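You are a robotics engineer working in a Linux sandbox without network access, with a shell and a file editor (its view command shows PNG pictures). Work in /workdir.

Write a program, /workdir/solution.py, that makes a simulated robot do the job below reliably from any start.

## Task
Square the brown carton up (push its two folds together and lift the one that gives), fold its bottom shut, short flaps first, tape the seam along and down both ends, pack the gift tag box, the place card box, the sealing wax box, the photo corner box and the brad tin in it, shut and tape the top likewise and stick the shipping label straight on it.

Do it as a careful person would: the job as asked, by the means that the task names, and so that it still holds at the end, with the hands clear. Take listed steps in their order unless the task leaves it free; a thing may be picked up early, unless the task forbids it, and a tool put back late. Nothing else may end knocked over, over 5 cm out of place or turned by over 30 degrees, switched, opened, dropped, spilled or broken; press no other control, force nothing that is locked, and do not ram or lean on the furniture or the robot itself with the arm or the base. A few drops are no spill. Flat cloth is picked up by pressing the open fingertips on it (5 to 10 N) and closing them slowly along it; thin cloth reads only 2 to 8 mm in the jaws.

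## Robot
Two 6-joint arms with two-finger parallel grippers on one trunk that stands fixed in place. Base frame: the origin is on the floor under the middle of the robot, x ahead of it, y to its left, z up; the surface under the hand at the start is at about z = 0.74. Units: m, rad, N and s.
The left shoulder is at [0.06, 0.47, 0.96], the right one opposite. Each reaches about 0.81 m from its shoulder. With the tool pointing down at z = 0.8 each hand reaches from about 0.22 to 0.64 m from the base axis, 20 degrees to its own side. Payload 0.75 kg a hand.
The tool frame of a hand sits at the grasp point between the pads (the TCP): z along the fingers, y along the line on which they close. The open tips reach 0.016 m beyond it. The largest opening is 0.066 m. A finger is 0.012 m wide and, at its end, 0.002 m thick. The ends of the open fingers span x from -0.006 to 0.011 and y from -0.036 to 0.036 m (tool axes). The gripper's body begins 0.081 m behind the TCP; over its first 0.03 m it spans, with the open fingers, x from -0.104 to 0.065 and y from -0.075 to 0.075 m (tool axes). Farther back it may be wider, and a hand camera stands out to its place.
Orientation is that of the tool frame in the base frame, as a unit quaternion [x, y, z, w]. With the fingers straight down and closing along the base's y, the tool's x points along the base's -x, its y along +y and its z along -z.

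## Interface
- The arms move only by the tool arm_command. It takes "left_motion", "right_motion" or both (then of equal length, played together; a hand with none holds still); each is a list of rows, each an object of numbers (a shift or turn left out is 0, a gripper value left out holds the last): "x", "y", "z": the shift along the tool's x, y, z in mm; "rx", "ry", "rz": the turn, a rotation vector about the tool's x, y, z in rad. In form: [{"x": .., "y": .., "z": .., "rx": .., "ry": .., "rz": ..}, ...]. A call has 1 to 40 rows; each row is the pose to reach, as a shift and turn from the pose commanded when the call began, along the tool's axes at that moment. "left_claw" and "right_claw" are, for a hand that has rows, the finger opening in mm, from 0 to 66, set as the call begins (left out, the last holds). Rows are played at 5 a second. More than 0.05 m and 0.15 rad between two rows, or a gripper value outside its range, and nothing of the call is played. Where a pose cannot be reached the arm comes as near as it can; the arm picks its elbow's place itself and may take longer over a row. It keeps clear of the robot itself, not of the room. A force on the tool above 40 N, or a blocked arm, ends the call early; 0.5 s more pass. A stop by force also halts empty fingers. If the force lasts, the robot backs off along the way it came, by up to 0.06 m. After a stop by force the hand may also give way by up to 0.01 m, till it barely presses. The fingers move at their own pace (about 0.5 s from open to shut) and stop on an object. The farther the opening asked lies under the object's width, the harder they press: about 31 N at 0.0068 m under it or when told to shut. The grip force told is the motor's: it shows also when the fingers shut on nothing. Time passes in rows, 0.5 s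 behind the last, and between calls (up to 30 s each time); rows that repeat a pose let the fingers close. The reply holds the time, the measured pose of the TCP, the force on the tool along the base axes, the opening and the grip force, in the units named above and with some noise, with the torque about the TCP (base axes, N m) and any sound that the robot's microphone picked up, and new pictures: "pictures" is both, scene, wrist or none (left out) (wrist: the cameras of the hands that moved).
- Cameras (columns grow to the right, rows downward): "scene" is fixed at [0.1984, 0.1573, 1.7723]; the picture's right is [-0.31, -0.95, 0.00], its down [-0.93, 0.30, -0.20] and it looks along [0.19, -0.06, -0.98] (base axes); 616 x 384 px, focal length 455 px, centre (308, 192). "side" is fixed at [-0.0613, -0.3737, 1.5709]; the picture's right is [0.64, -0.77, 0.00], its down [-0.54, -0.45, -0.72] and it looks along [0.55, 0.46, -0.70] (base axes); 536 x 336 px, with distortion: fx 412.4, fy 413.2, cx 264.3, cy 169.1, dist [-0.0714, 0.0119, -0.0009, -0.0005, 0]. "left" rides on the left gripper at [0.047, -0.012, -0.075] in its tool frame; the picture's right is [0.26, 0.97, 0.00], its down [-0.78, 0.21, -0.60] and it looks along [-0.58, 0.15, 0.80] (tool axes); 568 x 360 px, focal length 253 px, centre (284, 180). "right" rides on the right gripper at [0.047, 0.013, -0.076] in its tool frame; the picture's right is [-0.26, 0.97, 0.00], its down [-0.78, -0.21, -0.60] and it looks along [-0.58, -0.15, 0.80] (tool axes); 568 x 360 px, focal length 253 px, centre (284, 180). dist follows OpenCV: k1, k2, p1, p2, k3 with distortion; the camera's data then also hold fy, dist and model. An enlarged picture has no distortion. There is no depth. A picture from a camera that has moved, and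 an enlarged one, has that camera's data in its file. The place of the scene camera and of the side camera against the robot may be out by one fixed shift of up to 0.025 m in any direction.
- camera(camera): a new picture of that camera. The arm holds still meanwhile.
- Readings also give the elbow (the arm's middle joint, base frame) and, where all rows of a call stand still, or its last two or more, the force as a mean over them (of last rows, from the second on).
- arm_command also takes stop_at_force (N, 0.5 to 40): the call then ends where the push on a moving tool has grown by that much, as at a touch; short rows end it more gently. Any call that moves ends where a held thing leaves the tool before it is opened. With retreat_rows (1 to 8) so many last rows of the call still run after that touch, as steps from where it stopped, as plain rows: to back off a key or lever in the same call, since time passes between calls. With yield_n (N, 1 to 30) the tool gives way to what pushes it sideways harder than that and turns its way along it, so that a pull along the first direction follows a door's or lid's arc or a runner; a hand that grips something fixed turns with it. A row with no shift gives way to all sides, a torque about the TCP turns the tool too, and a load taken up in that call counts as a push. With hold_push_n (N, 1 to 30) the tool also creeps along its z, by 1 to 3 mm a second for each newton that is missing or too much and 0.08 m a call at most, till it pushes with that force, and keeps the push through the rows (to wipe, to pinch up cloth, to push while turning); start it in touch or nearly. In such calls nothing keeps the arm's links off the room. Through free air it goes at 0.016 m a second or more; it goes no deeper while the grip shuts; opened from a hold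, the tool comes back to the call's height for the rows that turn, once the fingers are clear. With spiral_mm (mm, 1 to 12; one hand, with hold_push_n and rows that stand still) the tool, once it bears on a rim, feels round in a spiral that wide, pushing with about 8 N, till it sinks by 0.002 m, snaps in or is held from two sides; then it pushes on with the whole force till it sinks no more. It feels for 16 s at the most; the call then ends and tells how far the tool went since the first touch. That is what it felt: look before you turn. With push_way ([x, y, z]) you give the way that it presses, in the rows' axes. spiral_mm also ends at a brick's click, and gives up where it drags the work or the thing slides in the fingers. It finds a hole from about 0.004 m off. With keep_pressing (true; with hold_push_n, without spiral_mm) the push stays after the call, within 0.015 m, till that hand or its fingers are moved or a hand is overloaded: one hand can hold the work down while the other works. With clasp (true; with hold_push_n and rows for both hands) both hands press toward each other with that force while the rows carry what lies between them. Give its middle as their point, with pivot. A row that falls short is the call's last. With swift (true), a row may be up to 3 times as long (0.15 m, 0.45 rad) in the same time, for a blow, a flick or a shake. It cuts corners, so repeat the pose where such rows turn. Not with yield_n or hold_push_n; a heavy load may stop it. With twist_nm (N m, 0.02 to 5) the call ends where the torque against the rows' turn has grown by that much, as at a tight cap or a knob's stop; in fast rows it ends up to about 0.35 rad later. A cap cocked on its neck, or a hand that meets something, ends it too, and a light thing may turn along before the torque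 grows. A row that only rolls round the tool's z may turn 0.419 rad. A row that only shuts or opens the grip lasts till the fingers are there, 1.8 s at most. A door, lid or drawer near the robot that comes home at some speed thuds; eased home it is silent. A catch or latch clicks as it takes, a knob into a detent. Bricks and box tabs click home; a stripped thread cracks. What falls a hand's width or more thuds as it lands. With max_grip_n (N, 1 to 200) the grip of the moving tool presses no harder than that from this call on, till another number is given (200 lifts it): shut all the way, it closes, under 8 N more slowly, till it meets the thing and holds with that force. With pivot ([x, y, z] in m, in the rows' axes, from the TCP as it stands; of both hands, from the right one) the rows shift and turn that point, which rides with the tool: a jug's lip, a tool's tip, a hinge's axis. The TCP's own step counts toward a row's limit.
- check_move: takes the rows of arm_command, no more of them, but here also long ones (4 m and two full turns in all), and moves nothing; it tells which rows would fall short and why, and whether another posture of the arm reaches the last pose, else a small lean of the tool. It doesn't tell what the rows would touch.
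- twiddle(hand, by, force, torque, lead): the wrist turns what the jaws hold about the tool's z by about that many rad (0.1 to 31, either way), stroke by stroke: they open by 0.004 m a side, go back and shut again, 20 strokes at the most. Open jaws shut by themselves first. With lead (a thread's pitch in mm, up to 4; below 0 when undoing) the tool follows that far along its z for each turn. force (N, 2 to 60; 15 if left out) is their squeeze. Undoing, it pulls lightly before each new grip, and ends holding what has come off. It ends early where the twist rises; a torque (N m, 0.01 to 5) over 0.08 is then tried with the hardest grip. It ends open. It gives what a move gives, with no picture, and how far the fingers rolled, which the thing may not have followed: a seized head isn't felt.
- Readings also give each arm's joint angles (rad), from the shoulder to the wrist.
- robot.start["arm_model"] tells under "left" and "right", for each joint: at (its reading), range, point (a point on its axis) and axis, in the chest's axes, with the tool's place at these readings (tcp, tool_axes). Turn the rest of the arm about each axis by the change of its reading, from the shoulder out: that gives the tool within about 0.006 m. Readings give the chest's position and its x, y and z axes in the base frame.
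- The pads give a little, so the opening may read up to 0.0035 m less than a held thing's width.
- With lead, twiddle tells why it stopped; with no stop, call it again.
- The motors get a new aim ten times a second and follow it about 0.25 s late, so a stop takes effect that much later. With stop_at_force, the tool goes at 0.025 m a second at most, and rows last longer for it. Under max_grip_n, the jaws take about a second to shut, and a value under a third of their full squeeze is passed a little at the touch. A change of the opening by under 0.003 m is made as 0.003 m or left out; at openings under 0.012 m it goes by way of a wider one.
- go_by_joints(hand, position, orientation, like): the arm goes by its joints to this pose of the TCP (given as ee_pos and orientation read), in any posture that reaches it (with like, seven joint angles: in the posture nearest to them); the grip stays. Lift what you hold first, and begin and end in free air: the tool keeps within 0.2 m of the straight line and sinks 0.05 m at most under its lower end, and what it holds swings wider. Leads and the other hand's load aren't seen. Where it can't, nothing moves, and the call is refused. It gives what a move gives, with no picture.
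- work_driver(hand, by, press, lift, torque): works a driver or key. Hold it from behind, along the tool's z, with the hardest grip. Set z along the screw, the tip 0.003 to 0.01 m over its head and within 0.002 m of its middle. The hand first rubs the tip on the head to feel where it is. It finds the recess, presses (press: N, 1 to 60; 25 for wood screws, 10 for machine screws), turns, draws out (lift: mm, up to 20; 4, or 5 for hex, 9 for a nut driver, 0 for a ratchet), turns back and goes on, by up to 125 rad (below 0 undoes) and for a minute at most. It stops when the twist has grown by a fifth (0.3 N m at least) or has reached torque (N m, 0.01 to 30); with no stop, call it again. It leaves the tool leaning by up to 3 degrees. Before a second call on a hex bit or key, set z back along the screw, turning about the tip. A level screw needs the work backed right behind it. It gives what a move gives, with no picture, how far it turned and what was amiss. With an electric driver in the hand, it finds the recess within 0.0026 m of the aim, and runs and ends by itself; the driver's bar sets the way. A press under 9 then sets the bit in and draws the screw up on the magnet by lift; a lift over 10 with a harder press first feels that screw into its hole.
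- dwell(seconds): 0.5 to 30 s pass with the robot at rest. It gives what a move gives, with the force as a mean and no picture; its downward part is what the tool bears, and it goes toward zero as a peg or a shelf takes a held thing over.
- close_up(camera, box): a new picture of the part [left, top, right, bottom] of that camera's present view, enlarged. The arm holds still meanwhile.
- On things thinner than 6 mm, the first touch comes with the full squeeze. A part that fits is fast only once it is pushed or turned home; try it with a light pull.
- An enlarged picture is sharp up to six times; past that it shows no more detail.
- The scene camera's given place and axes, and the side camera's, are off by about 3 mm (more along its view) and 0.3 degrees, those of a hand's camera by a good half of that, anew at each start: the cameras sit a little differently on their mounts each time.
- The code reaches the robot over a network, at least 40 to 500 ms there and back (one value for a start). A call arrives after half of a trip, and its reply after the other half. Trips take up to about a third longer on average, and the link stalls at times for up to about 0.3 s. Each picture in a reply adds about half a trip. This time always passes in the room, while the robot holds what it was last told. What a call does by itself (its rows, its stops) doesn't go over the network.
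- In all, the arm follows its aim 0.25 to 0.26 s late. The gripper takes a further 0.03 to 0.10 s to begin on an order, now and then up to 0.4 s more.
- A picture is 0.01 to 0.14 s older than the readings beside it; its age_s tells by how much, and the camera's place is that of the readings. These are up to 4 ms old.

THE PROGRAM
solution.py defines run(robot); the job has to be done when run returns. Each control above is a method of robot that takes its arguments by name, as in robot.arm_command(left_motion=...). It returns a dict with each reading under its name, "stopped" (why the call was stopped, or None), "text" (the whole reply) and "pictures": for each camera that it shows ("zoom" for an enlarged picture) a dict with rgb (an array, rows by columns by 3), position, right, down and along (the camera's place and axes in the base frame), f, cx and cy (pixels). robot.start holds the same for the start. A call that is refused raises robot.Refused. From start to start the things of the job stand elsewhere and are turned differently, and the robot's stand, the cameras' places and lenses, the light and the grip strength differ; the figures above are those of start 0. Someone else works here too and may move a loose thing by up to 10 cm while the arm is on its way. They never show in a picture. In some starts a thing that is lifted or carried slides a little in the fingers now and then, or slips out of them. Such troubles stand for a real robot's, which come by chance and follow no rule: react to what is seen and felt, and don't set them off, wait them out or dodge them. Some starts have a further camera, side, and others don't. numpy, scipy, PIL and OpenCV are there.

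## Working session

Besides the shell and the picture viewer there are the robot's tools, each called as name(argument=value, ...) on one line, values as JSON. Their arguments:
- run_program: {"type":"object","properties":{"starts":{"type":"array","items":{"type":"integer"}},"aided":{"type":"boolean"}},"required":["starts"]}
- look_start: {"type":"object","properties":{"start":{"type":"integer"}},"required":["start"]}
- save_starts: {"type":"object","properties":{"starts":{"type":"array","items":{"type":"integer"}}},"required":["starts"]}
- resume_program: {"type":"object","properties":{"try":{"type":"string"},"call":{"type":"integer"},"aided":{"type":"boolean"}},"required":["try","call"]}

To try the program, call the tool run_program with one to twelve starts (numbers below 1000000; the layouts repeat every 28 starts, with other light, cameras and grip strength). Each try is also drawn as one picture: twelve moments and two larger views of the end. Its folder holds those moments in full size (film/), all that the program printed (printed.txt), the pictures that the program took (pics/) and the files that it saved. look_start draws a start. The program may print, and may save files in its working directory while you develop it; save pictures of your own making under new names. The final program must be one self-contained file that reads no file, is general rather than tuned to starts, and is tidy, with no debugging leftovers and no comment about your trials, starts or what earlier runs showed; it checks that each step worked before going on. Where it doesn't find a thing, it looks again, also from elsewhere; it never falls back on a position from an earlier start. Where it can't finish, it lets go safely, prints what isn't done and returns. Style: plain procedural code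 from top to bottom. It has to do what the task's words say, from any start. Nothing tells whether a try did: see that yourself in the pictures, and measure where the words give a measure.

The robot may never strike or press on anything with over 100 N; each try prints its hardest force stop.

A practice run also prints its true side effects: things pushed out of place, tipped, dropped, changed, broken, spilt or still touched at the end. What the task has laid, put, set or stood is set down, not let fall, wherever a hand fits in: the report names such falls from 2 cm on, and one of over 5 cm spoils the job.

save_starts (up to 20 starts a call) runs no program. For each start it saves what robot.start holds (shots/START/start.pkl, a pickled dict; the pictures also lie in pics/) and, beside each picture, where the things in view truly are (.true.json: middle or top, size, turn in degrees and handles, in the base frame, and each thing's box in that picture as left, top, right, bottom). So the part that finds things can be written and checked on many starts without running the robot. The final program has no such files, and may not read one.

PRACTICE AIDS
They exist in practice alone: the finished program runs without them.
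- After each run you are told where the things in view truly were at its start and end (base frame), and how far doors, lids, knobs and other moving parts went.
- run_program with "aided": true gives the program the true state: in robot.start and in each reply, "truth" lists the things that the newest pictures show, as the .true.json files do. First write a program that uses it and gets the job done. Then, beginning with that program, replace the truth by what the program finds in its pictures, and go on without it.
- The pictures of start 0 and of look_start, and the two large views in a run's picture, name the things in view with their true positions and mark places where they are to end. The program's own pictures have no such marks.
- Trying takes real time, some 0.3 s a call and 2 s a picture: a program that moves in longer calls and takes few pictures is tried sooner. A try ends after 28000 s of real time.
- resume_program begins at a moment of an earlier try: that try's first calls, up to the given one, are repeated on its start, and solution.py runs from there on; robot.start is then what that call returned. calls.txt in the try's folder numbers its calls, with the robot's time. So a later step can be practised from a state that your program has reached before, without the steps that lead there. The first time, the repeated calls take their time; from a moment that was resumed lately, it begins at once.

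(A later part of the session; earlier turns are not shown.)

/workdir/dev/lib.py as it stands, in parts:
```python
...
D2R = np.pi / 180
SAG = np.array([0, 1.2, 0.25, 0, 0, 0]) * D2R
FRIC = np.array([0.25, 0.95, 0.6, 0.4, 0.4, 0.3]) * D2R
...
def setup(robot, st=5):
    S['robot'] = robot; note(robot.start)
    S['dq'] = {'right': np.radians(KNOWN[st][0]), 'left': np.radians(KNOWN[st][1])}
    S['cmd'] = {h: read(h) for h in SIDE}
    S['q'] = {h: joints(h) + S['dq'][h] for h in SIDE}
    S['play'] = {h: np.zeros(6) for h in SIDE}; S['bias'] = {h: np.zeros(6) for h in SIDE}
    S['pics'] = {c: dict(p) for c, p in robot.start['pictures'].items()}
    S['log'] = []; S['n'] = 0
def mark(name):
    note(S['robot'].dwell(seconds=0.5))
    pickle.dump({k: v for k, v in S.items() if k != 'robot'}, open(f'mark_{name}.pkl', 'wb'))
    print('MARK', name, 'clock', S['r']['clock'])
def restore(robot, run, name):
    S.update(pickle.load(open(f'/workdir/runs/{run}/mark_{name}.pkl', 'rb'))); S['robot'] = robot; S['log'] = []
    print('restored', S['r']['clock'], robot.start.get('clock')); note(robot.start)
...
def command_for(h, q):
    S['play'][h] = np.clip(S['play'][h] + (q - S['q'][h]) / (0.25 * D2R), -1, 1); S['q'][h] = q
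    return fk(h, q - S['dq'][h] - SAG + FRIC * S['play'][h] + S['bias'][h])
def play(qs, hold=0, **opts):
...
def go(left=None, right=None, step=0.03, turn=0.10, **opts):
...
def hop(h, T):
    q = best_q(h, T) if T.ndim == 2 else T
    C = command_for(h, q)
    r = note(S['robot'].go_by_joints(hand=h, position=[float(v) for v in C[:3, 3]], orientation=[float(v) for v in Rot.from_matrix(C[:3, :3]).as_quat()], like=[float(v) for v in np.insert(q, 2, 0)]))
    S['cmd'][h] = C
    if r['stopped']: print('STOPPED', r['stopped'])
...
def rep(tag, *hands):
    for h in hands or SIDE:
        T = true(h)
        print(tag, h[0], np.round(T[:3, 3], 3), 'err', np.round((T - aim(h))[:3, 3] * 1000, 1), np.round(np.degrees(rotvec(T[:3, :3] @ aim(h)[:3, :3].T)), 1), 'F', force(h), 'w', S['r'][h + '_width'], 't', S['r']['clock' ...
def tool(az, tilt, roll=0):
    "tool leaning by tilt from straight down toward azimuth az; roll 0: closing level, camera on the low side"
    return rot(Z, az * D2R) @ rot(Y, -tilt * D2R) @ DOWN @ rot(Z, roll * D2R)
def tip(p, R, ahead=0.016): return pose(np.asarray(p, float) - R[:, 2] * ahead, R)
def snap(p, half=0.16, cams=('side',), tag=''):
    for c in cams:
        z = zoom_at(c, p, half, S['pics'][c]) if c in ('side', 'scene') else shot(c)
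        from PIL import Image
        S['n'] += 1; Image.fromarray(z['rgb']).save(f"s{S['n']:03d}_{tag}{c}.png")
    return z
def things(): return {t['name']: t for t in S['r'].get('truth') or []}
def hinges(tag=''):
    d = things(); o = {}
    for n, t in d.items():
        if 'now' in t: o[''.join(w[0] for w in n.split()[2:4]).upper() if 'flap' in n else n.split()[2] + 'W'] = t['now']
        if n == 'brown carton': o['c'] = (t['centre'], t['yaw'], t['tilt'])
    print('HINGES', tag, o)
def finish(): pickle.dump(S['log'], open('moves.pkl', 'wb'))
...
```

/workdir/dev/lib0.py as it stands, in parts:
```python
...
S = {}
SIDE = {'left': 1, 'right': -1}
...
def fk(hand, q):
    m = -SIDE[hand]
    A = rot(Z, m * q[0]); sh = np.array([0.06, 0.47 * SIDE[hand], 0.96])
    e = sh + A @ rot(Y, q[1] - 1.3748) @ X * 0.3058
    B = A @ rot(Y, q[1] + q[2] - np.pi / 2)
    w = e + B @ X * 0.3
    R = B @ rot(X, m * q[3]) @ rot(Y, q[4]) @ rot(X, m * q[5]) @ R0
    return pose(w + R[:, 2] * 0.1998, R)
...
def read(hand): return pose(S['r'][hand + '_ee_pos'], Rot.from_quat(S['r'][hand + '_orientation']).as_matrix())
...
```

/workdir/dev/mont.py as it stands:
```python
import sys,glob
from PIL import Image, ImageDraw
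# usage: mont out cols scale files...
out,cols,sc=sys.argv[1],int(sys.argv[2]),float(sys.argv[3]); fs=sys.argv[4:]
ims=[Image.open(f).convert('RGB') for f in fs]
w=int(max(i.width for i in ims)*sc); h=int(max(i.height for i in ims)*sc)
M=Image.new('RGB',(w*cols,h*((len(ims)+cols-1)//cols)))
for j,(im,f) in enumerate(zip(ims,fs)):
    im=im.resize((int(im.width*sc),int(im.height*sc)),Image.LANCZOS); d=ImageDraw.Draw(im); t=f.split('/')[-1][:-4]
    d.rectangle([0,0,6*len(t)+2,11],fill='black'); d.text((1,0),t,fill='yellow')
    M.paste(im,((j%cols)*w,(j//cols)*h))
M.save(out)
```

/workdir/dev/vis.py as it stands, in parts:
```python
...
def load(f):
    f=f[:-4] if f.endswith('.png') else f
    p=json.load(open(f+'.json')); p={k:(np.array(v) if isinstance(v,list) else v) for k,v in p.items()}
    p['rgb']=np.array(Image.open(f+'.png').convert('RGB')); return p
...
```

```bash
cd /workdir; cat > tmp/t4.py <<'E'
import sys; sys.path.insert(0,'/workdir/dev')
from lib0 import *
for run in ('011_start5','011_start13'):
    L=pickle.load(open(f'runs/{run}/log.pkl','rb'))
    for h in SIDE:
        l=[o for o in L if o[0]==h and o[7]<3]
        q=np.array([o[3] for o in l]); s=np.sign([o[3]-o[2] for o in l]); e=np.degrees([o[5]-o[3] for o in l]); n=np.array([o[1] for o in l])
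        T=np.array([fk(h,a) for a in q]); 
        g2=0.3058*np.cos(1.3748-q[:,1]); g3=0.3*np.cos(np.pi/2-q[:,1]-q[:,2])
        print(run,h)
        for j in range(6):
            A=np.c_[np.ones(len(q)),s[:,j],s[:,j]*(n==2)]
            if j==1: A=np.c_[A,g2,g2*s[:,j],g3]
            if j==2: A=np.c_[A,g3,g3*s[:,j]]
            c=np.linalg.lstsq(A,e[:,j],rcond=None)[0]; print('  j',j,np.round(c,2),'rms',np.round((A@c-e[:,j]).std(),2))
L=pickle.load(open(f'runs/011_start5/log.pkl','rb'))
for o in [o for o in L if o[0]=='right'][:14]: print(o[1],np.round(np.degrees(o[3]-o[2]),1),np.round(np.degrees(o[5]-o[4]),1),np.round(np.degrees(o[5]-o[3]),1))
E
python3 tmp/t4.py | sed 's/  */ /g'
```

```text
011_start5 left
 j 0 [-0.05 -0.15 -0.06] rms 0.11
 j 1 [ 0.89 -0.88 0.06 2.33 -1.57 -0.19] rms 0.15
 j 2 [-0.37 -0.51 -0.03 3.04 0.18] rms 0.23
 j 3 [ 0.1 -0.27 0.17] rms 0.36
 j 4 [-0.01 -0.28 0.01] rms 0.2
 j 5 [-0.19 -0.18 -0.09] rms 0.35
011_start5 right
 j 0 [-0.08 -0.1 -0.07] rms 0.19
 j 1 [ 0.49 -0.96 -0.04 3.61 -1.65 1.33] rms 0.15
 j 2 [ 0.68 -0.62 0.07 -0.88 0.62] rms 0.16
 j 3 [ 0.12 -0.13 -0.2 ] rms 0.32
 j 4 [ 0.08 -0.32 0.06] rms 0.17
 j 5 [-0.25 -0.2 -0.11] rms 0.43
011_start13 left
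 j 0 [-0.03 -0.18 -0.03] rms 0.1
 j 1 [ 0.71 -0.98 0.03 3.28 -1.63 0.27] rms 0.1
 j 2 [ 0.22 -0.82 -0.08 0.88 1.4 ] rms 0.14
 j 3 [ 0. -0.19 -0.04] rms 0.32
 j 4 [ 0.01 -0.26 -0.03] rms 0.21
 j 5 [-0.12 -0.22 -0.04] rms 0.31
011_start13 right
 j 0 [-0.12 -0.14 0.06] rms 0.17
 j 1 [ 0.65 -0.92 0.01 2.96 -1.38 0.47] rms 0.11
 j 2 [ 0.32 -0.29 -0.03 0.38 -0.71] rms 0.11
 j 3 [ 0.21 -0.25 -0.07] rms 0.34
 j 4 [ 0.12 -0.34 0.03] rms 0.17
 j 5 [-0.35 -0.22 0.05] rms 0.41
6 [2.7 3.4 2.9 3.1 2.5 2.5] [2.8 3.5 2.8 3.8 1.8 1.4] [-0.1 -0. -0.1 -0.3 -0.1 -0.3]
6 [ 2.9 -3.1 2.8 -2.9 2.6 -2.5] [ 3. -1. 2.6 -2.9 2.5 -1.9] [ 0.1 2.1 -0.2 -0.3 -0.3 0.3]
2 [ 2.6 -3. -2.5 -2.4 3.3 -2.5] [ 2.1 -3.2 -1.6 -1.6 3.4 -3.3] [-0.5 1.9 0.7 0.5 -0.1 -0.4]
6 [ 0.8 0.9 -1.1 -1.1 0.8 0.9] [ 1.2 0. -0.9 -1.7 0.6 1.1] [-0.1 1. 0.9 -0.1 -0.3 -0.2]
6 [ 0.9 -0.9 1. 0.9 1. -0.9] [ 0.8 -0.2 0.3 0.7 0.8 -0.3] [-0.1 1.7 0.2 -0.3 -0.5 0.4]
6 [-0.4 0.6 0.5 0.4 0.4 -0.5] [-0.1 -0.1 0.4 0.5 0.8 -0.6] [ 0.2 1. 0.1 -0.2 -0.2 0.3]
6 [0. 0. 0. 0. 0. 0.] [-0.1 0. 0.1 0. 0. 0. ] [ 0.1 1. 0.2 -0.2 -0.2 0.3]
6 [-3.1 3.2 -3.4 -2.7 2.7 -2.8] [-3.2 1.9 -2.4 -3. 2.5 -2.3] [-0.2 -0.5 1. 0.4 -0.4 -0.4]
6 [-2.5 3.3 3.4 -2.4 -3.2 -3.2] [-1.9 3.4 2.4 -2.6 -2.5 -2.6] [ 0.3 -0.4 -0. 0.3 0.4 0.2]
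2 [-2.8 -2.6 2.9 2.6 -3.2 3. ] [-3. -1.3 2.9 2.5 -3.3 2.2] [ 0.1 0.9 -0. 0.1 0.3 -0.6]
6 [-1. -1.1 -1.1 -1.1 0.9 -1. ] [-1.3 -1. -0.2 -0.7 0.3 -0.8] [-0.2 1. 0.9 0.6 -0.3 -0.4]
2 [-1. -1.1 -0.9 1. 0.9 1.1] [-0.8 -1. -1. 0.7 0.9 1. ] [ 0.1 1.2 0.8 0.2 -0.3 -0.6]
6 [ 0.4 -0.5 -0.5 -0.4 -0.5 0.4] [ 0.5 -0.7 -0.5 -0.5 0. 1.1] [0.1 0.9 0.8 0.2 0.2 0.1]
2 [0. 0. 0. 0. 0. 0.] [ 0. 0. -0.1 0. 0. 0. ] [0.1 0.9 0.7 0.2 0.2 0.1]
```

```bash
cd /workdir; python3 - <<'E'
s=open('dev/lib.py').read()
s=s.replace("""    return fk(h, q - S['dq'][h] - SAG + FRIC * S['play'][h] + S['bias'][h])""","""    g = 0.3058 * np.cos(1.3748 - q[1])
    sag = np.array([-0.07, 0.8 + 3.0 * g, 0.45, 0.1, 0.05, -0.25]) * D2R
    fric = np.array([0.16, 0.94 + 1.55 * g, 0.48, 0.25, 0.3, 0.22]) * D2R
    return fk(h, q - S['dq'][h] - sag + fric * S['play'][h] + S['bias'][h])""")
open('dev/lib.py','w').write(s)
E
cat > solution.py <<'E'
import sys; sys.path.insert(0, '/workdir/dev')
from lib import *
def run(robot):
    setup(robot)
    c = [0.43, 0.05, 0.82]
    RL = tool(-90, 30, 90); RR = tool(90, 19, 0)
    hop('left', tip([0.40, 0.21, 0.9], RL)); hop('right', tip([0.395, -0.182, 0.9], RR))
    go(left=tip([0.40, 0.206, 0.76], RL), right=tip([0.395, -0.182, 0.76], RR), left_claw=0, right_claw=0); rep('d')
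    go(left=tip([0.40, 0.206, 0.740], RL), right=tip([0.395, -0.182, 0.742], RR), step=0.007); rep('z')
    mark('down')
    for d in (0.0, 0.006, 0.012, 0.018, 0.024):
        r = go(left=tip([0.40, 0.2 - d, 0.737], RL), right=tip([0.395, -0.176 + d, 0.742], RR), step=0.005, hold=3); rep(f'p {d}')
        snap(c, 0.2); hinges()
        if things()['brown carton left wall']['now'] > 4 or r['stopped']: break
    snap([0.40,0.2,0.75], 0.04); snap([0.40,-0.17,0.75], 0.04, ('side','left','right'))
    finish()
E
```

```text
(no output)
```

run_program(starts=[5], aided=true)

```text
start 5: the program ran to its end; ended at 25 s after 19 calls; force stops 1, the hardest at 40 N; side effects: order carton is still touched; order carton right is still touched; order carton left is still touched; picture: runs/012_start5/film.png
truly, at the start (base frame, m): brown carton middle [0.43, 0.09, 0.742], turned -90.0 degrees; gift tag box middle [0.52, 0.39, 0.759], turned -93.0 degrees; brown carton inside top [0.388, 0.09, 0.818], turned -90.0 degrees; place card box middle [0.52, 0.3, 0.76], turned -87.0 degrees; sealing wax box middle [0.385, 0.39, 0.757], turned -87.0 degrees; photo corner box middle [0.41, 0.3, 0.758], turned -93.0 degrees; brad tin middle [0.33, 0.3, 0.756], turned -90.0 degrees; shipping label middle [0.414, -0.425, 0.815], turned -90.0 degrees; brown carton back bottom flap middle [0.344, -0.06, 0.751], turned to 0.0 degrees (shut 90.0, open 0.0); brown carton back wall middle [0.43, -0.06, 0.751], turned to 178.0 degrees (shut 90.0, open 0.0); order tray middle [0.435, 0.345, 0.745], turned -90.0 degrees; brown carton front bottom flap middle [0.344, 0.09, 0.742], turned to 0.0 degrees (shut 90.0, open 0.0); brown carton back top flap middle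 [0.517, -0.06, 0.751], turned to 0.0 degrees (shut 90.0, open 0.0); brown carton left bottom flap middle [0.348, 0.125, 0.748], turned to 0.0 degrees (shut 90.0, open 0.0); brown carton left wall middle [0.43, 0.125, 0.748], turned to 2.0 degrees (shut 90.0, open 0.0); blue tape gun middle [0.446, -0.265, 0.769], turned 0.0 degrees
truly, at the end (base frame, m): brown carton middle [0.44, 0.09, 0.742], turned -90.0 degrees; gift tag box middle [0.52, 0.39, 0.759], turned -93.0 degrees; brown carton inside top [0.397, 0.09, 0.819], turned -90.0 degrees; place card box middle [0.52, 0.3, 0.76], turned -87.0 degrees; sealing wax box middle [0.385, 0.39, 0.757], turned -87.0 degrees; photo corner box middle [0.41, 0.3, 0.758], turned -93.0 degrees; brad tin middle [0.33, 0.3, 0.756], turned -90.0 degrees; shipping label middle [0.414, -0.425, 0.815], turned -90.0 degrees; brown carton left wall middle [0.44, 0.125, 0.749], turned to 2.0 degrees (shut 90.0, open 0.0); brown carton right wall middle [0.439, -0.095, 0.745], turned to 2.0 degrees (shut 90.0, open 0.0); brown carton right bottom flap middle [0.356, -0.094, 0.745], turned to 0.3 degrees (shut 90.0, open 0.0); blue tape gun middle [0.446, -0.265, 0.769], turned 0.0 degrees; brown carton left bottom flap middle [0.357, 0.126, 0.748], turned to -0.0 degrees (shut 90.0, open 0.0); brown carton back wall middle [0.439, -0.06, 0.752], turned to 178.0 degrees (shut 90.0, open 0.0); brown carton left top flap middle [0.522, 0.125, 0.749], turned to 0.0 degrees (shut 90.0, open 0.0); brown carton back bottom flap middle [0.352, -0.059, 0.751], turned to 0.0 degrees (shut 90.0, open 0.0)
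truly, parts that move: brown carton back bottom flap turns from 90 (shut) to 0 (open) degrees: 0 at the start, 0 to 0 on the way, 0 at the end; brown carton back wall turns from 90 (shut) to 0 (open) degrees: 178 at the start, 178 to 178 on the way, 178 at the end; brown carton front bottom flap turns from 90 (shut) to 0 (open) degrees: 0 at the start, 0 to 0.4 on the way, 0.4 at the end; brown carton back top flap turns from 90 (shut) to 0 (open) degrees: 0 at the start, 0 to 0 on the way, 0 at the end; brown carton left bottom flap turns from 90 (shut) to 0 (open) degrees: 0 at the start, 0 to 0 on the way, -0 at the end; brown carton left wall turns from 90 (shut) to 0 (open) degrees: 2 at the start, 2 to 2 on the way, 2 at the end; brown carton left top flap turns from 90 (shut) to 0 (open) degrees: 0 at the start, 0 to 0 on the way, 0 at the end; brown carton front top flap turns from 90 (shut) to 0 (open) degrees: 0 at the start, 0 to 0 on the way, 0 at the end
d l [0.401 0.214 0.772] err [ 0.7 -0.  -1.4] [ 0.  -0.3  0.1] F [ 0.7 -0.2  3.8] w 0.0 t 8.4
d r [ 0.395 -0.188  0.773] err [-0.4 -1.2 -2. ] [-0.  -0.1  0.2] F [-1.4 -0.5  4. ] w 0.0 t 8.4
z l [0.401 0.213 0.754] err [ 0.5 -1.1  0.1] [ 0.2 -0.2  0.2] F [-7.3  4.4  5.7] w 0.0 t 9.9
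z r [ 0.392 -0.189  0.759] err [-2.5 -1.8  1.5] [-0.2  0.6 -0. ] F [-7.6 -8.6 14.1] w 0.0 t 9.9
MARK down clock 11.2
p 0.0 l [0.404 0.208 0.753] err [ 3.8 -0.   2.2] [-0.1 -0.6  0.1] F [-9.9  8.6 10.1] w 0.0 t 13.0
p 0.0 r [ 0.397 -0.181  0.758] err [1.8 0.6 1.3] [-0.2 -0.1  0.1] F [-8.  -7.8  5.1] w 0.0 t 13.0
HINGES  {'c': ([0.431, 0.09, 0.742], -90.0, 0), 'leftW': 2.0, 'LB': 0.0, 'backW': 178.0, 'LT': 0.0, 'BB': 0.0, 'FB': 0.0}
p 0.006 l [0.407 0.206 0.754] err [6.8 4.2 2.7] [ 0.  -0.6  0.7] F [-8.8 13.6 11.1] w 0.0 t 15.4
p 0.006 r [ 0.399 -0.18   0.758] err [ 3.9 -4.5  1.1] [-0.5 -0.3 -0.1] F [ -9.  -13.3   8.3] w 0.0 t 15.4
HINGES  {'c': ([0.433, 0.089, 0.742], -90.0, 0), 'leftW': 2.0, 'LB': 0.0, 'backW': 178.0, 'LT': 0.0, 'BB': 0.0, 'FB': 0.0}
p 0.012 l [0.409 0.206 0.753] err [ 8.8 10.4  2.4] [ 0.2 -0.5  1.3] F [-11.   22.   15.4] w 0.0 t 17.6
p 0.012 r [ 0.4   -0.179  0.758] err [ 5.3 -9.8  1.1] [-0.8 -0.1 -0.1] F [-13.  -21.   12.8] w 0.0 t 17.6
HINGES  {'c': ([0.434, 0.089, 0.742], -90.0, 0), 'leftW': 2.0, 'LB': 0.0, 'backW': 178.0, 'LT': 0.0, 'BB': 0.0, 'FB': 0.0}
p 0.018 l [0.413 0.205 0.753] err [12.7 14.9  2.4] [ 0.4 -1.1  1.1] F [-13.1  28.1  19. ] w 0.0 t 20.0
p 0.018 r [ 0.403 -0.179  0.758] err [  8.2 -16.2   1.4] [-1.  -0.1 -0.7] F [-13.6 -27.   15.2] w 0.0 t 20.0
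HINGES  {'c': ([0.438, 0.089, 0.742], -90.0, 0), 'leftW': 2.0, 'LB': 0.0, 'backW': 178.0, 'LT': 0.0, 'BB': 0.0, 'FB': 0.4}
TEXT 21.9 ['stops so far: 1, the hardest at 40 N', 'stopped in row 3 (right hand): the force on the tool passed its limit at 40 N (the readings are from after the stop); the commanded pose is now the measured one']
STOPPED stopped in row 3 (right hand): the force on the tool passed its limit at 40 N (the readings are from after the stop); the commanded pose is now the measured one
p 0.024 l [0.414 0.207 0.754] err [0. 0. 0.] [0. 0. 0.] F [-1.8  3.3  2.4] w 0.0 t 21.9
p 0.024 r [ 0.405 -0.177  0.759] err [0. 0. 0.] [0. 0. 0.] F [ -6.  -12.9   9.2] w 0.0008 t 21.9
HINGES  {'c': ([0.44, 0.09, 0.742], -90.0, 0), 'leftW': 2.0, 'LB': -0.0, 'backW': 178.0, 'LT': 0.0, 'BB': 0.0, 'FB': 0.4}
```

```bash
cd /workdir; python3 dev/mont.py tmp/a.png 2 1 $(ls runs/012_start5/s0*.png | tail -4)
```

```text
(no output)
```

View /workdir/tmp/a.png

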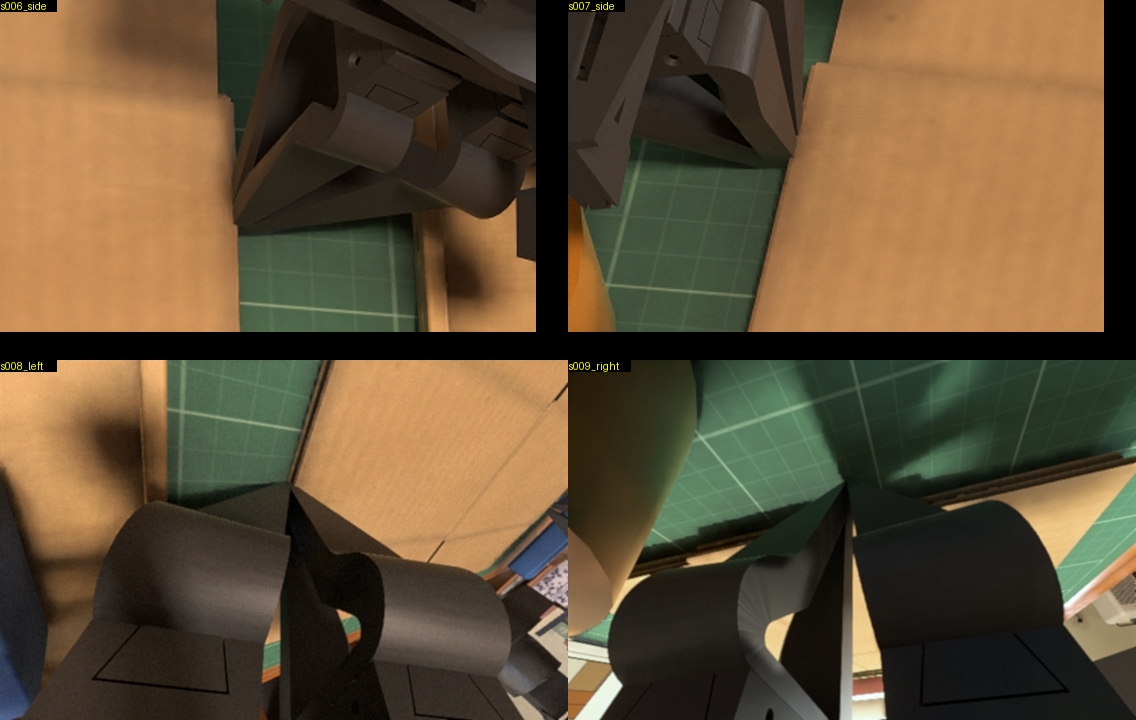

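```bash
cd /workdir; cat runs/012_start5/calls.txt | head -7; cat > solution.py <<'E'
import sys; sys.path.insert(0, '/workdir/dev')
from lib import *
def run(robot):
    restore(robot, '012_start5', 'down')
    c = [0.43, 0.05, 0.82]
    RL = tool(-90, 30, 90); RR = tool(90, 19, 0)
    d = 0.014
    go(left=tip([0.40, 0.2 - d, 0.737], RL), right=tip([0.395, -0.176 + d, 0.742], RR), step=0.005); rep('p')
    for z in (0.005, 0.012, 0.025, 0.04):
        r = go(right=tip([0.395, -0.176 + d + z * z / 0.6, 0.742 + z], RR), step=0.003); rep(f'z {z}')
        snap(c, 0.2); hinges()
        if r['stopped']: break
    snap([0.40,0.2,0.75], 0.04, ('left','right'))
    finish()
E
```

```text
1 3.9 s go_by_joints
2 6.3 s go_by_joints
3 8.4 s arm_command
4 9.9 s arm_command
5 11.2 s dwell
6 13.0 s arm_command
7 13.3 s close_up
```

resume_program(try="012_start5", call=5, aided=true)

```text
start 5: the program ran to its end; ended at 23 s after 11 calls; force stops 0; side effects: order carton is still touched; order carton right is still touched; order carton left is still touched; picture: runs/013_start5/film.png
truly, at the start (base frame, m): brown carton middle [0.43, 0.09, 0.742], turned -90.0 degrees; gift tag box middle [0.52, 0.39, 0.759], turned -93.0 degrees; brown carton inside top [0.388, 0.09, 0.818], turned -90.0 degrees; place card box middle [0.52, 0.3, 0.76], turned -87.0 degrees; sealing wax box middle [0.385, 0.39, 0.757], turned -87.0 degrees; photo corner box middle [0.41, 0.3, 0.758], turned -93.0 degrees; brad tin middle [0.33, 0.3, 0.756], turned -90.0 degrees; shipping label middle [0.414, -0.425, 0.815], turned -90.0 degrees; brown carton back bottom flap middle [0.344, -0.06, 0.751], turned to 0.0 degrees (shut 90.0, open 0.0); brown carton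 back wall middle [0.43, -0.06, 0.751], turned to 178.0 degrees (shut 90.0, open 0.0); order tray middle [0.435, 0.345, 0.745], turned -90.0 degrees; brown carton front bottom flap middle [0.344, 0.09, 0.742], turned to 0.0 degrees (shut 90.0, open 0.0); brown carton back top flap middle [0.517, -0.06, 0.751], turned to 0.0 degrees (shut 90.0, open 0.0); brown carton left bottom flap middle [0.348, 0.125, 0.748], turned to 0.0 degrees (shut 90.0, open 0.0); brown carton left wall middle [0.43, 0.125, 0.748], turned to 2.0 degrees (shut 90.0, open 0.0); blue tape gun middle [0.446, -0.265, 0.769], turned 0.0 degrees
truly, at the end (base frame, m): brown carton middle [0.438, 0.088, 0.752], turned -91.0 degrees; gift tag box middle [0.52, 0.39, 0.759], turned -93.0 degrees; brown carton inside top [0.396, 0.095, 0.828], turned -91.0 degrees; place card box middle [0.52, 0.3, 0.76], turned -87.0 degrees; sealing wax box middle [0.385, 0.39, 0.757], turned -87.0 degrees; photo corner box middle [0.41, 0.3, 0.758], turned -93.0 degrees; brad tin middle [0.33, 0.3, 0.756], turned -90.0 degrees; shipping label middle [0.414, -0.425, 0.815], turned -90.0 degrees; brown carton left wall middle [0.438, 0.123, 0.755], turned to 2.0 degrees (shut 90.0, open 0.0); brown carton right wall middle [0.436, -0.097, 0.772], turned to 2.0 degrees (shut 90.0, open 0.0); brown carton right bottom flap middle [0.354, -0.096, 0.772], turned to -0.0 degrees (shut 90.0, open 0.0); brown carton left bottom flap middle [0.356, 0.124, 0.755], turned to 0.0 degrees (shut 90.0, open 0.0); blue tape gun middle [0.446, -0.265, 0.769], turned 0.0 degrees; brown carton back wall middle [0.437, -0.061, 0.776], turned to 178.0 degrees (shut 90.0, open 0.0); brown carton left top flap middle [0.521, 0.122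, 0.756], turned to 0.0 degrees (shut 90.0, open 0.0); brown carton back bottom flap middle [0.35, -0.06, 0.775], turned to 0.0 degrees (shut 90.0, open 0.0)
truly, parts that move: brown carton back bottom flap turns from 90 (shut) to 0 (open) degrees: 0 at the start, 0 to 0 on the way, 0 at the end; brown carton back wall turns from 90 (shut) to 0 (open) degrees: 178 at the start, 178 to 178 on the way, 178 at the end; brown carton front bottom flap turns from 90 (shut) to 0 (open) degrees: 0 at the start, 0 to 0.3 on the way, 0.3 at the end; brown carton back top flap turns from 90 (shut) to 0 (open) degrees: 0 at the start, 0 to 0 on the way, 0 at the end; brown carton left bottom flap turns from 90 (shut) to 0 (open) degrees: 0 at the start, 0 to 0 on the way, 0 at the end; brown carton left wall turns from 90 (shut) to 0 (open) degrees: 2 at the start, 2 to 2 on the way, 2 at the end; brown carton left top flap turns from 90 (shut) to 0 (open) degrees: 0 at the start, 0 to 0 on the way, 0 at the end; brown carton front top flap turns from 90 (shut) to 0 (open) degrees: 0 at the start, 0 to 0 on the way, 0 at the end
restored 11.2 11.2
p l [0.409 0.205 0.753] err [ 9.3 11.2  2.2] [ 0.2 -0.6  1.4] F [-12.4  22.1  16. ] w 0.0 t 13.1
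p r [ 0.402 -0.179  0.758] err [  7.4 -12.2   1.2] [-0.9 -0.1 -0.6] F [-11.7 -24.6  12.8] w 0.0 t 13.1
z 0.005 l [0.411 0.205 0.754] err [11.2 10.7  2.8] [ 0.2 -0.9  1.1] F [-10.   21.6  15.4] w 0.0 t 14.3
z 0.005 r [ 0.403 -0.18   0.759] err [  8.  -12.9  -3.5] [-1.2 -0.  -0.7] F [  3.7 -11.2  -8.6] w 0.0 t 14.3
HINGES  {'c': ([0.438, 0.088, 0.742], -90.0, 0), 'leftW': 2.0, 'LB': 0.0, 'backW': 178.0, 'BB': 0.0, 'LT': 0.0, 'FB': 0.2}
z 0.012 l [0.412 0.205 0.754] err [11.5 10.6  2.9] [ 0.2 -1.   1.1] F [-10.   21.2  14.4] w 0.0 t 16.4
z 0.012 r [ 0.403 -0.18   0.765] err [  8.  -12.7  -3.7] [-1.1 -0.1 -0.5] F [  6.9 -12.4  -9.7] w 0.0 t 16.4
HINGES  {'c': ([0.438, 0.088, 0.744], -90.0, 1), 'leftW': 2.0, 'LB': 0.0, 'backW': 178.0, 'LT': 0.0, 'BB': 0.0, 'FB': 0.3}
z 0.025 l [0.412 0.205 0.754] err [11.5 10.6  2.9] [ 0.2 -1.   1.1] F [-8.1 19.3 13.8] w 0.0 t 18.7
z 0.025 r [ 0.403 -0.179  0.778] err [  7.6 -13.   -4. ] [-1.2 -0.  -0.8] F [  1.8 -12.1  -9.3] w 0.0 t 18.7
HINGES  {'c': ([0.438, 0.088, 0.748], -90.0, 3), 'leftW': 2.0, 'LB': 0.0, 'backW': 178.0, 'LT': 0.0, 'BB': 0.0, 'FB': 0.3}
z 0.04 l [0.411 0.204 0.753] err [11.4  9.7  2.5] [ 0.2 -1.   0.9] F [-6.7 19.2 12.9] w 0.0 t 21.3
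z 0.04 r [ 0.401 -0.178  0.792] err [  6.3 -13.9  -4.9] [-1.4  0.  -0.8] F [  0.4 -14.9  -8.5] w 0.0 t 21.3
HINGES  {'c': ([0.438, 0.088, 0.752], -91.0, 5), 'leftW': 2.0, 'LB': 0.0, 'backW': 178.0, 'LT': 0.0, 'BB': 0.0, 'FB': 0.3}
```

```bash
cd /workdir; cat > solution.py <<'E'
import sys; sys.path.insert(0, '/workdir/dev')
from lib import *
def run(robot):
    restore(robot, '012_start5', 'down')
    c = [0.43, 0.05, 0.82]
    RL = tool(-90, 32, 90); RR = tool(90, 32, -90)
    go(right=tip([0.37, -0.185, 0.84], tool(90, 19, 0)))
    go(right=tip([0.37, -0.185, 0.84], RR))
    go(right=tip([0.37, -0.185, 0.77], RR))
    # slide the carton away from the gun first
    go(left=tip([0.40, 0.23, 0.745], RL), right=tip([0.385, -0.18, 0.746], RR), step=0.008); rep('a')
    go(right=tip([0.385, -0.15, 0.746], RR), step=0.008); rep('a'); snap(c, 0.2); hinges()
    go(left=tip([0.40, 0.225, 0.740], RL), right=tip([0.385, -0.158, 0.746], RR), step=0.008)
    mark('down')
    for zr in (0.744, 0.746, 0.748):
        cy = things().get('brown carton', {'centre': [0.43, 0.11]})['centre']; y0 = cy[1] - 0.09; x = cy[0] - 0.035
        go(left=tip([x, 0.204 + y0, 0.75], RL), right=tip([x, -0.176 + y0, 0.765], RR), step=0.008)
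        go(left=tip([x, 0.204 + y0, 0.739], RL), right=tip([x, -0.176 + y0, zr], RR), step=0.005)
        go(left=tip([x, 0.2 + y0, 0.739], RL), right=tip([x, -0.172 + y0, zr], RR), step=0.005); rep(f'touch {zr}', 'right'); snap(c, 0.2, ('right',))
        d = 0.019
        r = go(left=tip([x - 0.008, 0.2 + y0 - d, 0.738], RL), right=tip([x - 0.008, -0.172 + y0 + d, zr], RR), step=0.005); rep('push')
        r = go(right=tip([x - 0.008, -0.172 + y0 + d + 0.004, zr + 0.02], RR), step=0.003); rep('lift')
        snap(c, 0.2); hinges()
        if things()['brown carton left wall']['now'] > 3: break
        go(right=tip([x - 0.008, -0.172 + y0 + d, zr], RR), step=0.005)
        go(left=tip([x, 0.206 + y0, 0.742], RL), right=tip([x, -0.178 + y0, zr], RR), step=0.005); snap(c, 0.2)
    finish()
E
```

```text
(no output)
```

resume_program(try="012_start5", call=5, aided=true)

```text
start 5: the program ran to its end; ended at 64 s after 38 calls; force stops 0; side effects: none; picture: runs/014_start5/film.png
truly, at the start (base frame, m): brown carton middle [0.43, 0.09, 0.742], turned -90.0 degrees; gift tag box middle [0.52, 0.39, 0.759], turned -93.0 degrees; brown carton inside top [0.388, 0.09, 0.818], turned -90.0 degrees; place card box middle [0.52, 0.3, 0.76], turned -87.0 degrees; sealing wax box middle [0.385, 0.39, 0.757], turned -87.0 degrees; photo corner box middle [0.41, 0.3, 0.758], turned -93.0 degrees; brad tin middle [0.33, 0.3, 0.756], turned -90.0 degrees; shipping label middle [0.414, -0.425, 0.815], turned -90.0 degrees; brown carton back bottom flap middle [0.344, -0.06, 0.751], turned to 0.0 degrees (shut 90.0, open 0.0); brown carton back wall middle [0.43, -0.06, 0.751], turned to 178.0 degrees (shut 90.0, open 0.0); order tray middle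 [0.435, 0.345, 0.745], turned -90.0 degrees; brown carton front bottom flap middle [0.344, 0.09, 0.742], turned to 0.0 degrees (shut 90.0, open 0.0); brown carton back top flap middle [0.517, -0.06, 0.751], turned to 0.0 degrees (shut 90.0, open 0.0); brown carton left bottom flap middle [0.348, 0.125, 0.748], turned to 0.0 degrees (shut 90.0, open 0.0); brown carton left wall middle [0.43, 0.125, 0.748], turned to 2.0 degrees (shut 90.0, open 0.0); blue tape gun middle [0.446, -0.265, 0.769], turned 0.0 degrees
truly, at the end (base frame, m): brown carton middle [0.432, 0.052, 0.742], turned -86.0 degrees; gift tag box middle [0.52, 0.39, 0.759], turned -93.0 degrees; brown carton inside top [0.39, 0.05, 0.818], turned -86.0 degrees; place card box middle [0.52, 0.3, 0.76], turned -87.0 degrees; sealing wax box middle [0.385, 0.39, 0.757], turned -87.0 degrees; photo corner box middle [0.41, 0.3, 0.758], turned -93.0 degrees; brad tin middle [0.33, 0.3, 0.756], turned -90.0 degrees; shipping label middle [0.414, -0.425, 0.815], turned -90.0 degrees; brown carton left wall middle [0.43, 0.087, 0.748], turned to 2.0 degrees (shut 90.0, open 0.0); brown carton left bottom flap middle [0.348, 0.082, 0.748], turned to 0.0 degrees (shut 90.0, open 0.0); blue tape gun middle [0.446, -0.272, 0.769], turned -2.0 degrees; brown carton left top flap middle [0.513, 0.093, 0.748], turned to 0.0 degrees (shut 90.0, open 0.0); brown carton right bottom flap middle [0.362, -0.137, 0.744], turned to -0.0 degrees (shut 90.0, open 0.0); brown carton front bottom flap middle [0.346, 0.047, 0.742], turned to 0.1 degrees (shut 90.0, open 0.0); brown carton right wall middle [0.444, -0.132, 0.744], turned to 2.0 degrees (shut 90.0, open 0.0); brown carton back bottom flap middle [0.356, -0.103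, 0.751], turned to 0.0 degrees (shut 90.0, open 0.0)
truly, parts that move: brown carton back bottom flap turns from 90 (shut) to 0 (open) degrees: 0 at the start, 0 to 0 on the way, 0 at the end; brown carton back wall turns from 90 (shut) to 0 (open) degrees: 178 at the start, 178 to 178 on the way, 178 at the end; brown carton front bottom flap turns from 90 (shut) to 0 (open) degrees: 0 at the start, 0 to 0.1 on the way, 0.1 at the end; brown carton back top flap turns from 90 (shut) to 0 (open) degrees: 0 at the start, 0 to 0 on the way, 0 at the end; brown carton left bottom flap turns from 90 (shut) to 0 (open) degrees: 0 at the start, 0 to 0 on the way, 0 at the end; brown carton left wall turns from 90 (shut) to 0 (open) degrees: 2 at the start, 2 to 2 on the way, 2 at the end; brown carton left top flap turns from 90 (shut) to 0 (open) degrees: 0 at the start, 0 to 0 on the way, 0 at the end; brown carton front top flap turns from 90 (shut) to 0 (open) degrees: 0 at the start, 0 to 0.2 on the way, 0.2 at the end
 [ 0.458   0.568   1.999   1.0633  0.575  -3.6007]
LIMIT right -0.48980162889462564 [ 0.4676  0.5712  1.9915  1.0617  0.5725 -3.5892]
touch 0.746 r [ 0.388 -0.193  0.835] err [-7.5  1.7 75.1] [-2.6  3.1 -5.7] F [-6.1 -4.4  4.5] w 0.0 t 41.5
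LIMIT right -0.48324143251819907 [ 0.4785  0.5718  1.9902  1.0653  0.5676 -3.5826]
push l [0.399 0.17  0.759] err [11.3 -5.   7.9] [-0.5 -1.1  0.9] F [-4.7 11.1 15.2] w 0.0 t 43.8
push r [ 0.382 -0.173  0.836] err [-5.7  2.5 75.9] [-2.3  2.9 -5.8] F [-7.6 -5.3  3.5] w 0.0 t 43.8
LIMIT right -0.4414691292337385 [ 0.5232  0.5674  1.9829  1.0672  0.5516 -3.5408]
lift l [0.399 0.169 0.76 ] err [11.4 -6.1  8.4] [-0.5 -1.2  0.9] F [-4.8  9.8 15.4] w 0.0 t 46.0
lift r [ 0.389 -0.166  0.857] err [ 1.2  5.1 77.5] [-2.5  2.6 -5.5] F [ 2.   1.8 -7.2] w 0.0 t 46.0
HINGES  {'c': ([0.434, 0.056, 0.742], -88.0, 0), 'leftW': 2.0, 'LB': 0.0, 'RB': -0.0, 'rightW': 2.0, 'LT': 0.0, 'BB': 0.0, 'FB': 0.1, 'backW': 178.0}
LIMIT right -0.4550615842824475 [ 0.5219  0.5749  1.9831  1.0777  0.5486 -3.5544]
LIMIT right -0.5069491091781768 [ 0.4532  0.5663  2.0027  1.0641  0.5763 -3.6063]
LIMIT right -0.4986085217486118 [ 0.4415  0.5506  2.0095  1.0473  0.5862 -3.598 ]
LIMIT right -0.5394715211948271 [ 0.4058  0.552   2.0232  1.0512  0.5955 -3.6389]
TEXT 53.6 ['right hand out of reach, approached as far as the arm can: row 2 (row 2: joint 6 at its end (1 is at the shoulder); short by 0.006 m and 0.017 rad)']
LIMIT right -0.5289271646253728 [ 0.4157  0.5549  2.0166  1.0508  0.5927 -3.6283]
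touch 0.748 r [ 0.388 -0.213  0.85 ] err [-11.2   1.4  88.3] [-3.   3.7 -6. ] F [-7.8 -4.7  3.4] w 0.0 t 54.6
LIMIT right -0.5232448517436841 [ 0.4268  0.5551  2.0162  1.0555  0.5876 -3.6226]
push l [0.399 0.15  0.76 ] err [ 7.9 -5.1  8.9] [-0.1 -0.7  0.7] F [-5.9 10.8 10.4] w 0.0 t 56.9
push r [ 0.382 -0.193  0.851] err [-9.1  2.5 89. ] [-2.9  3.6 -6.1] F [-8.  -5.   1.5] w 0.0 t 56.9
LIMIT right -0.4854269276672043 [ 0.4726  0.549   2.0125  1.0622  0.5707 -3.5848]
lift l [0.399 0.149 0.76 ] err [ 7.6 -6.   8.5] [-0.1 -0.7  0.6] F [-5.7  8.6 10.9] w 0.0 t 59.1
lift r [ 0.39  -0.186  0.872] err [-1.   5.8 90.3] [-3.2  3.2 -5.8] F [ 0.8  0.4 -8.4] w 0.0 t 59.1
HINGES  {'c': ([0.433, 0.048, 0.742], -87.0, 0), 'leftW': 2.0, 'LB': 0.0, 'FB': 0.1, 'LT': 0.0, 'RB': -0.0, 'rightW': 2.0, 'BB': 0.0, 'FT': 0.2}
LIMIT right -0.49877325825126073 [ 0.4712  0.5566  2.0127  1.0723  0.5676 -3.5982]
LIMIT right -0.5446791083540146 [ 0.4008  0.5506  2.0265  1.0513  0.5969 -3.6441]
```

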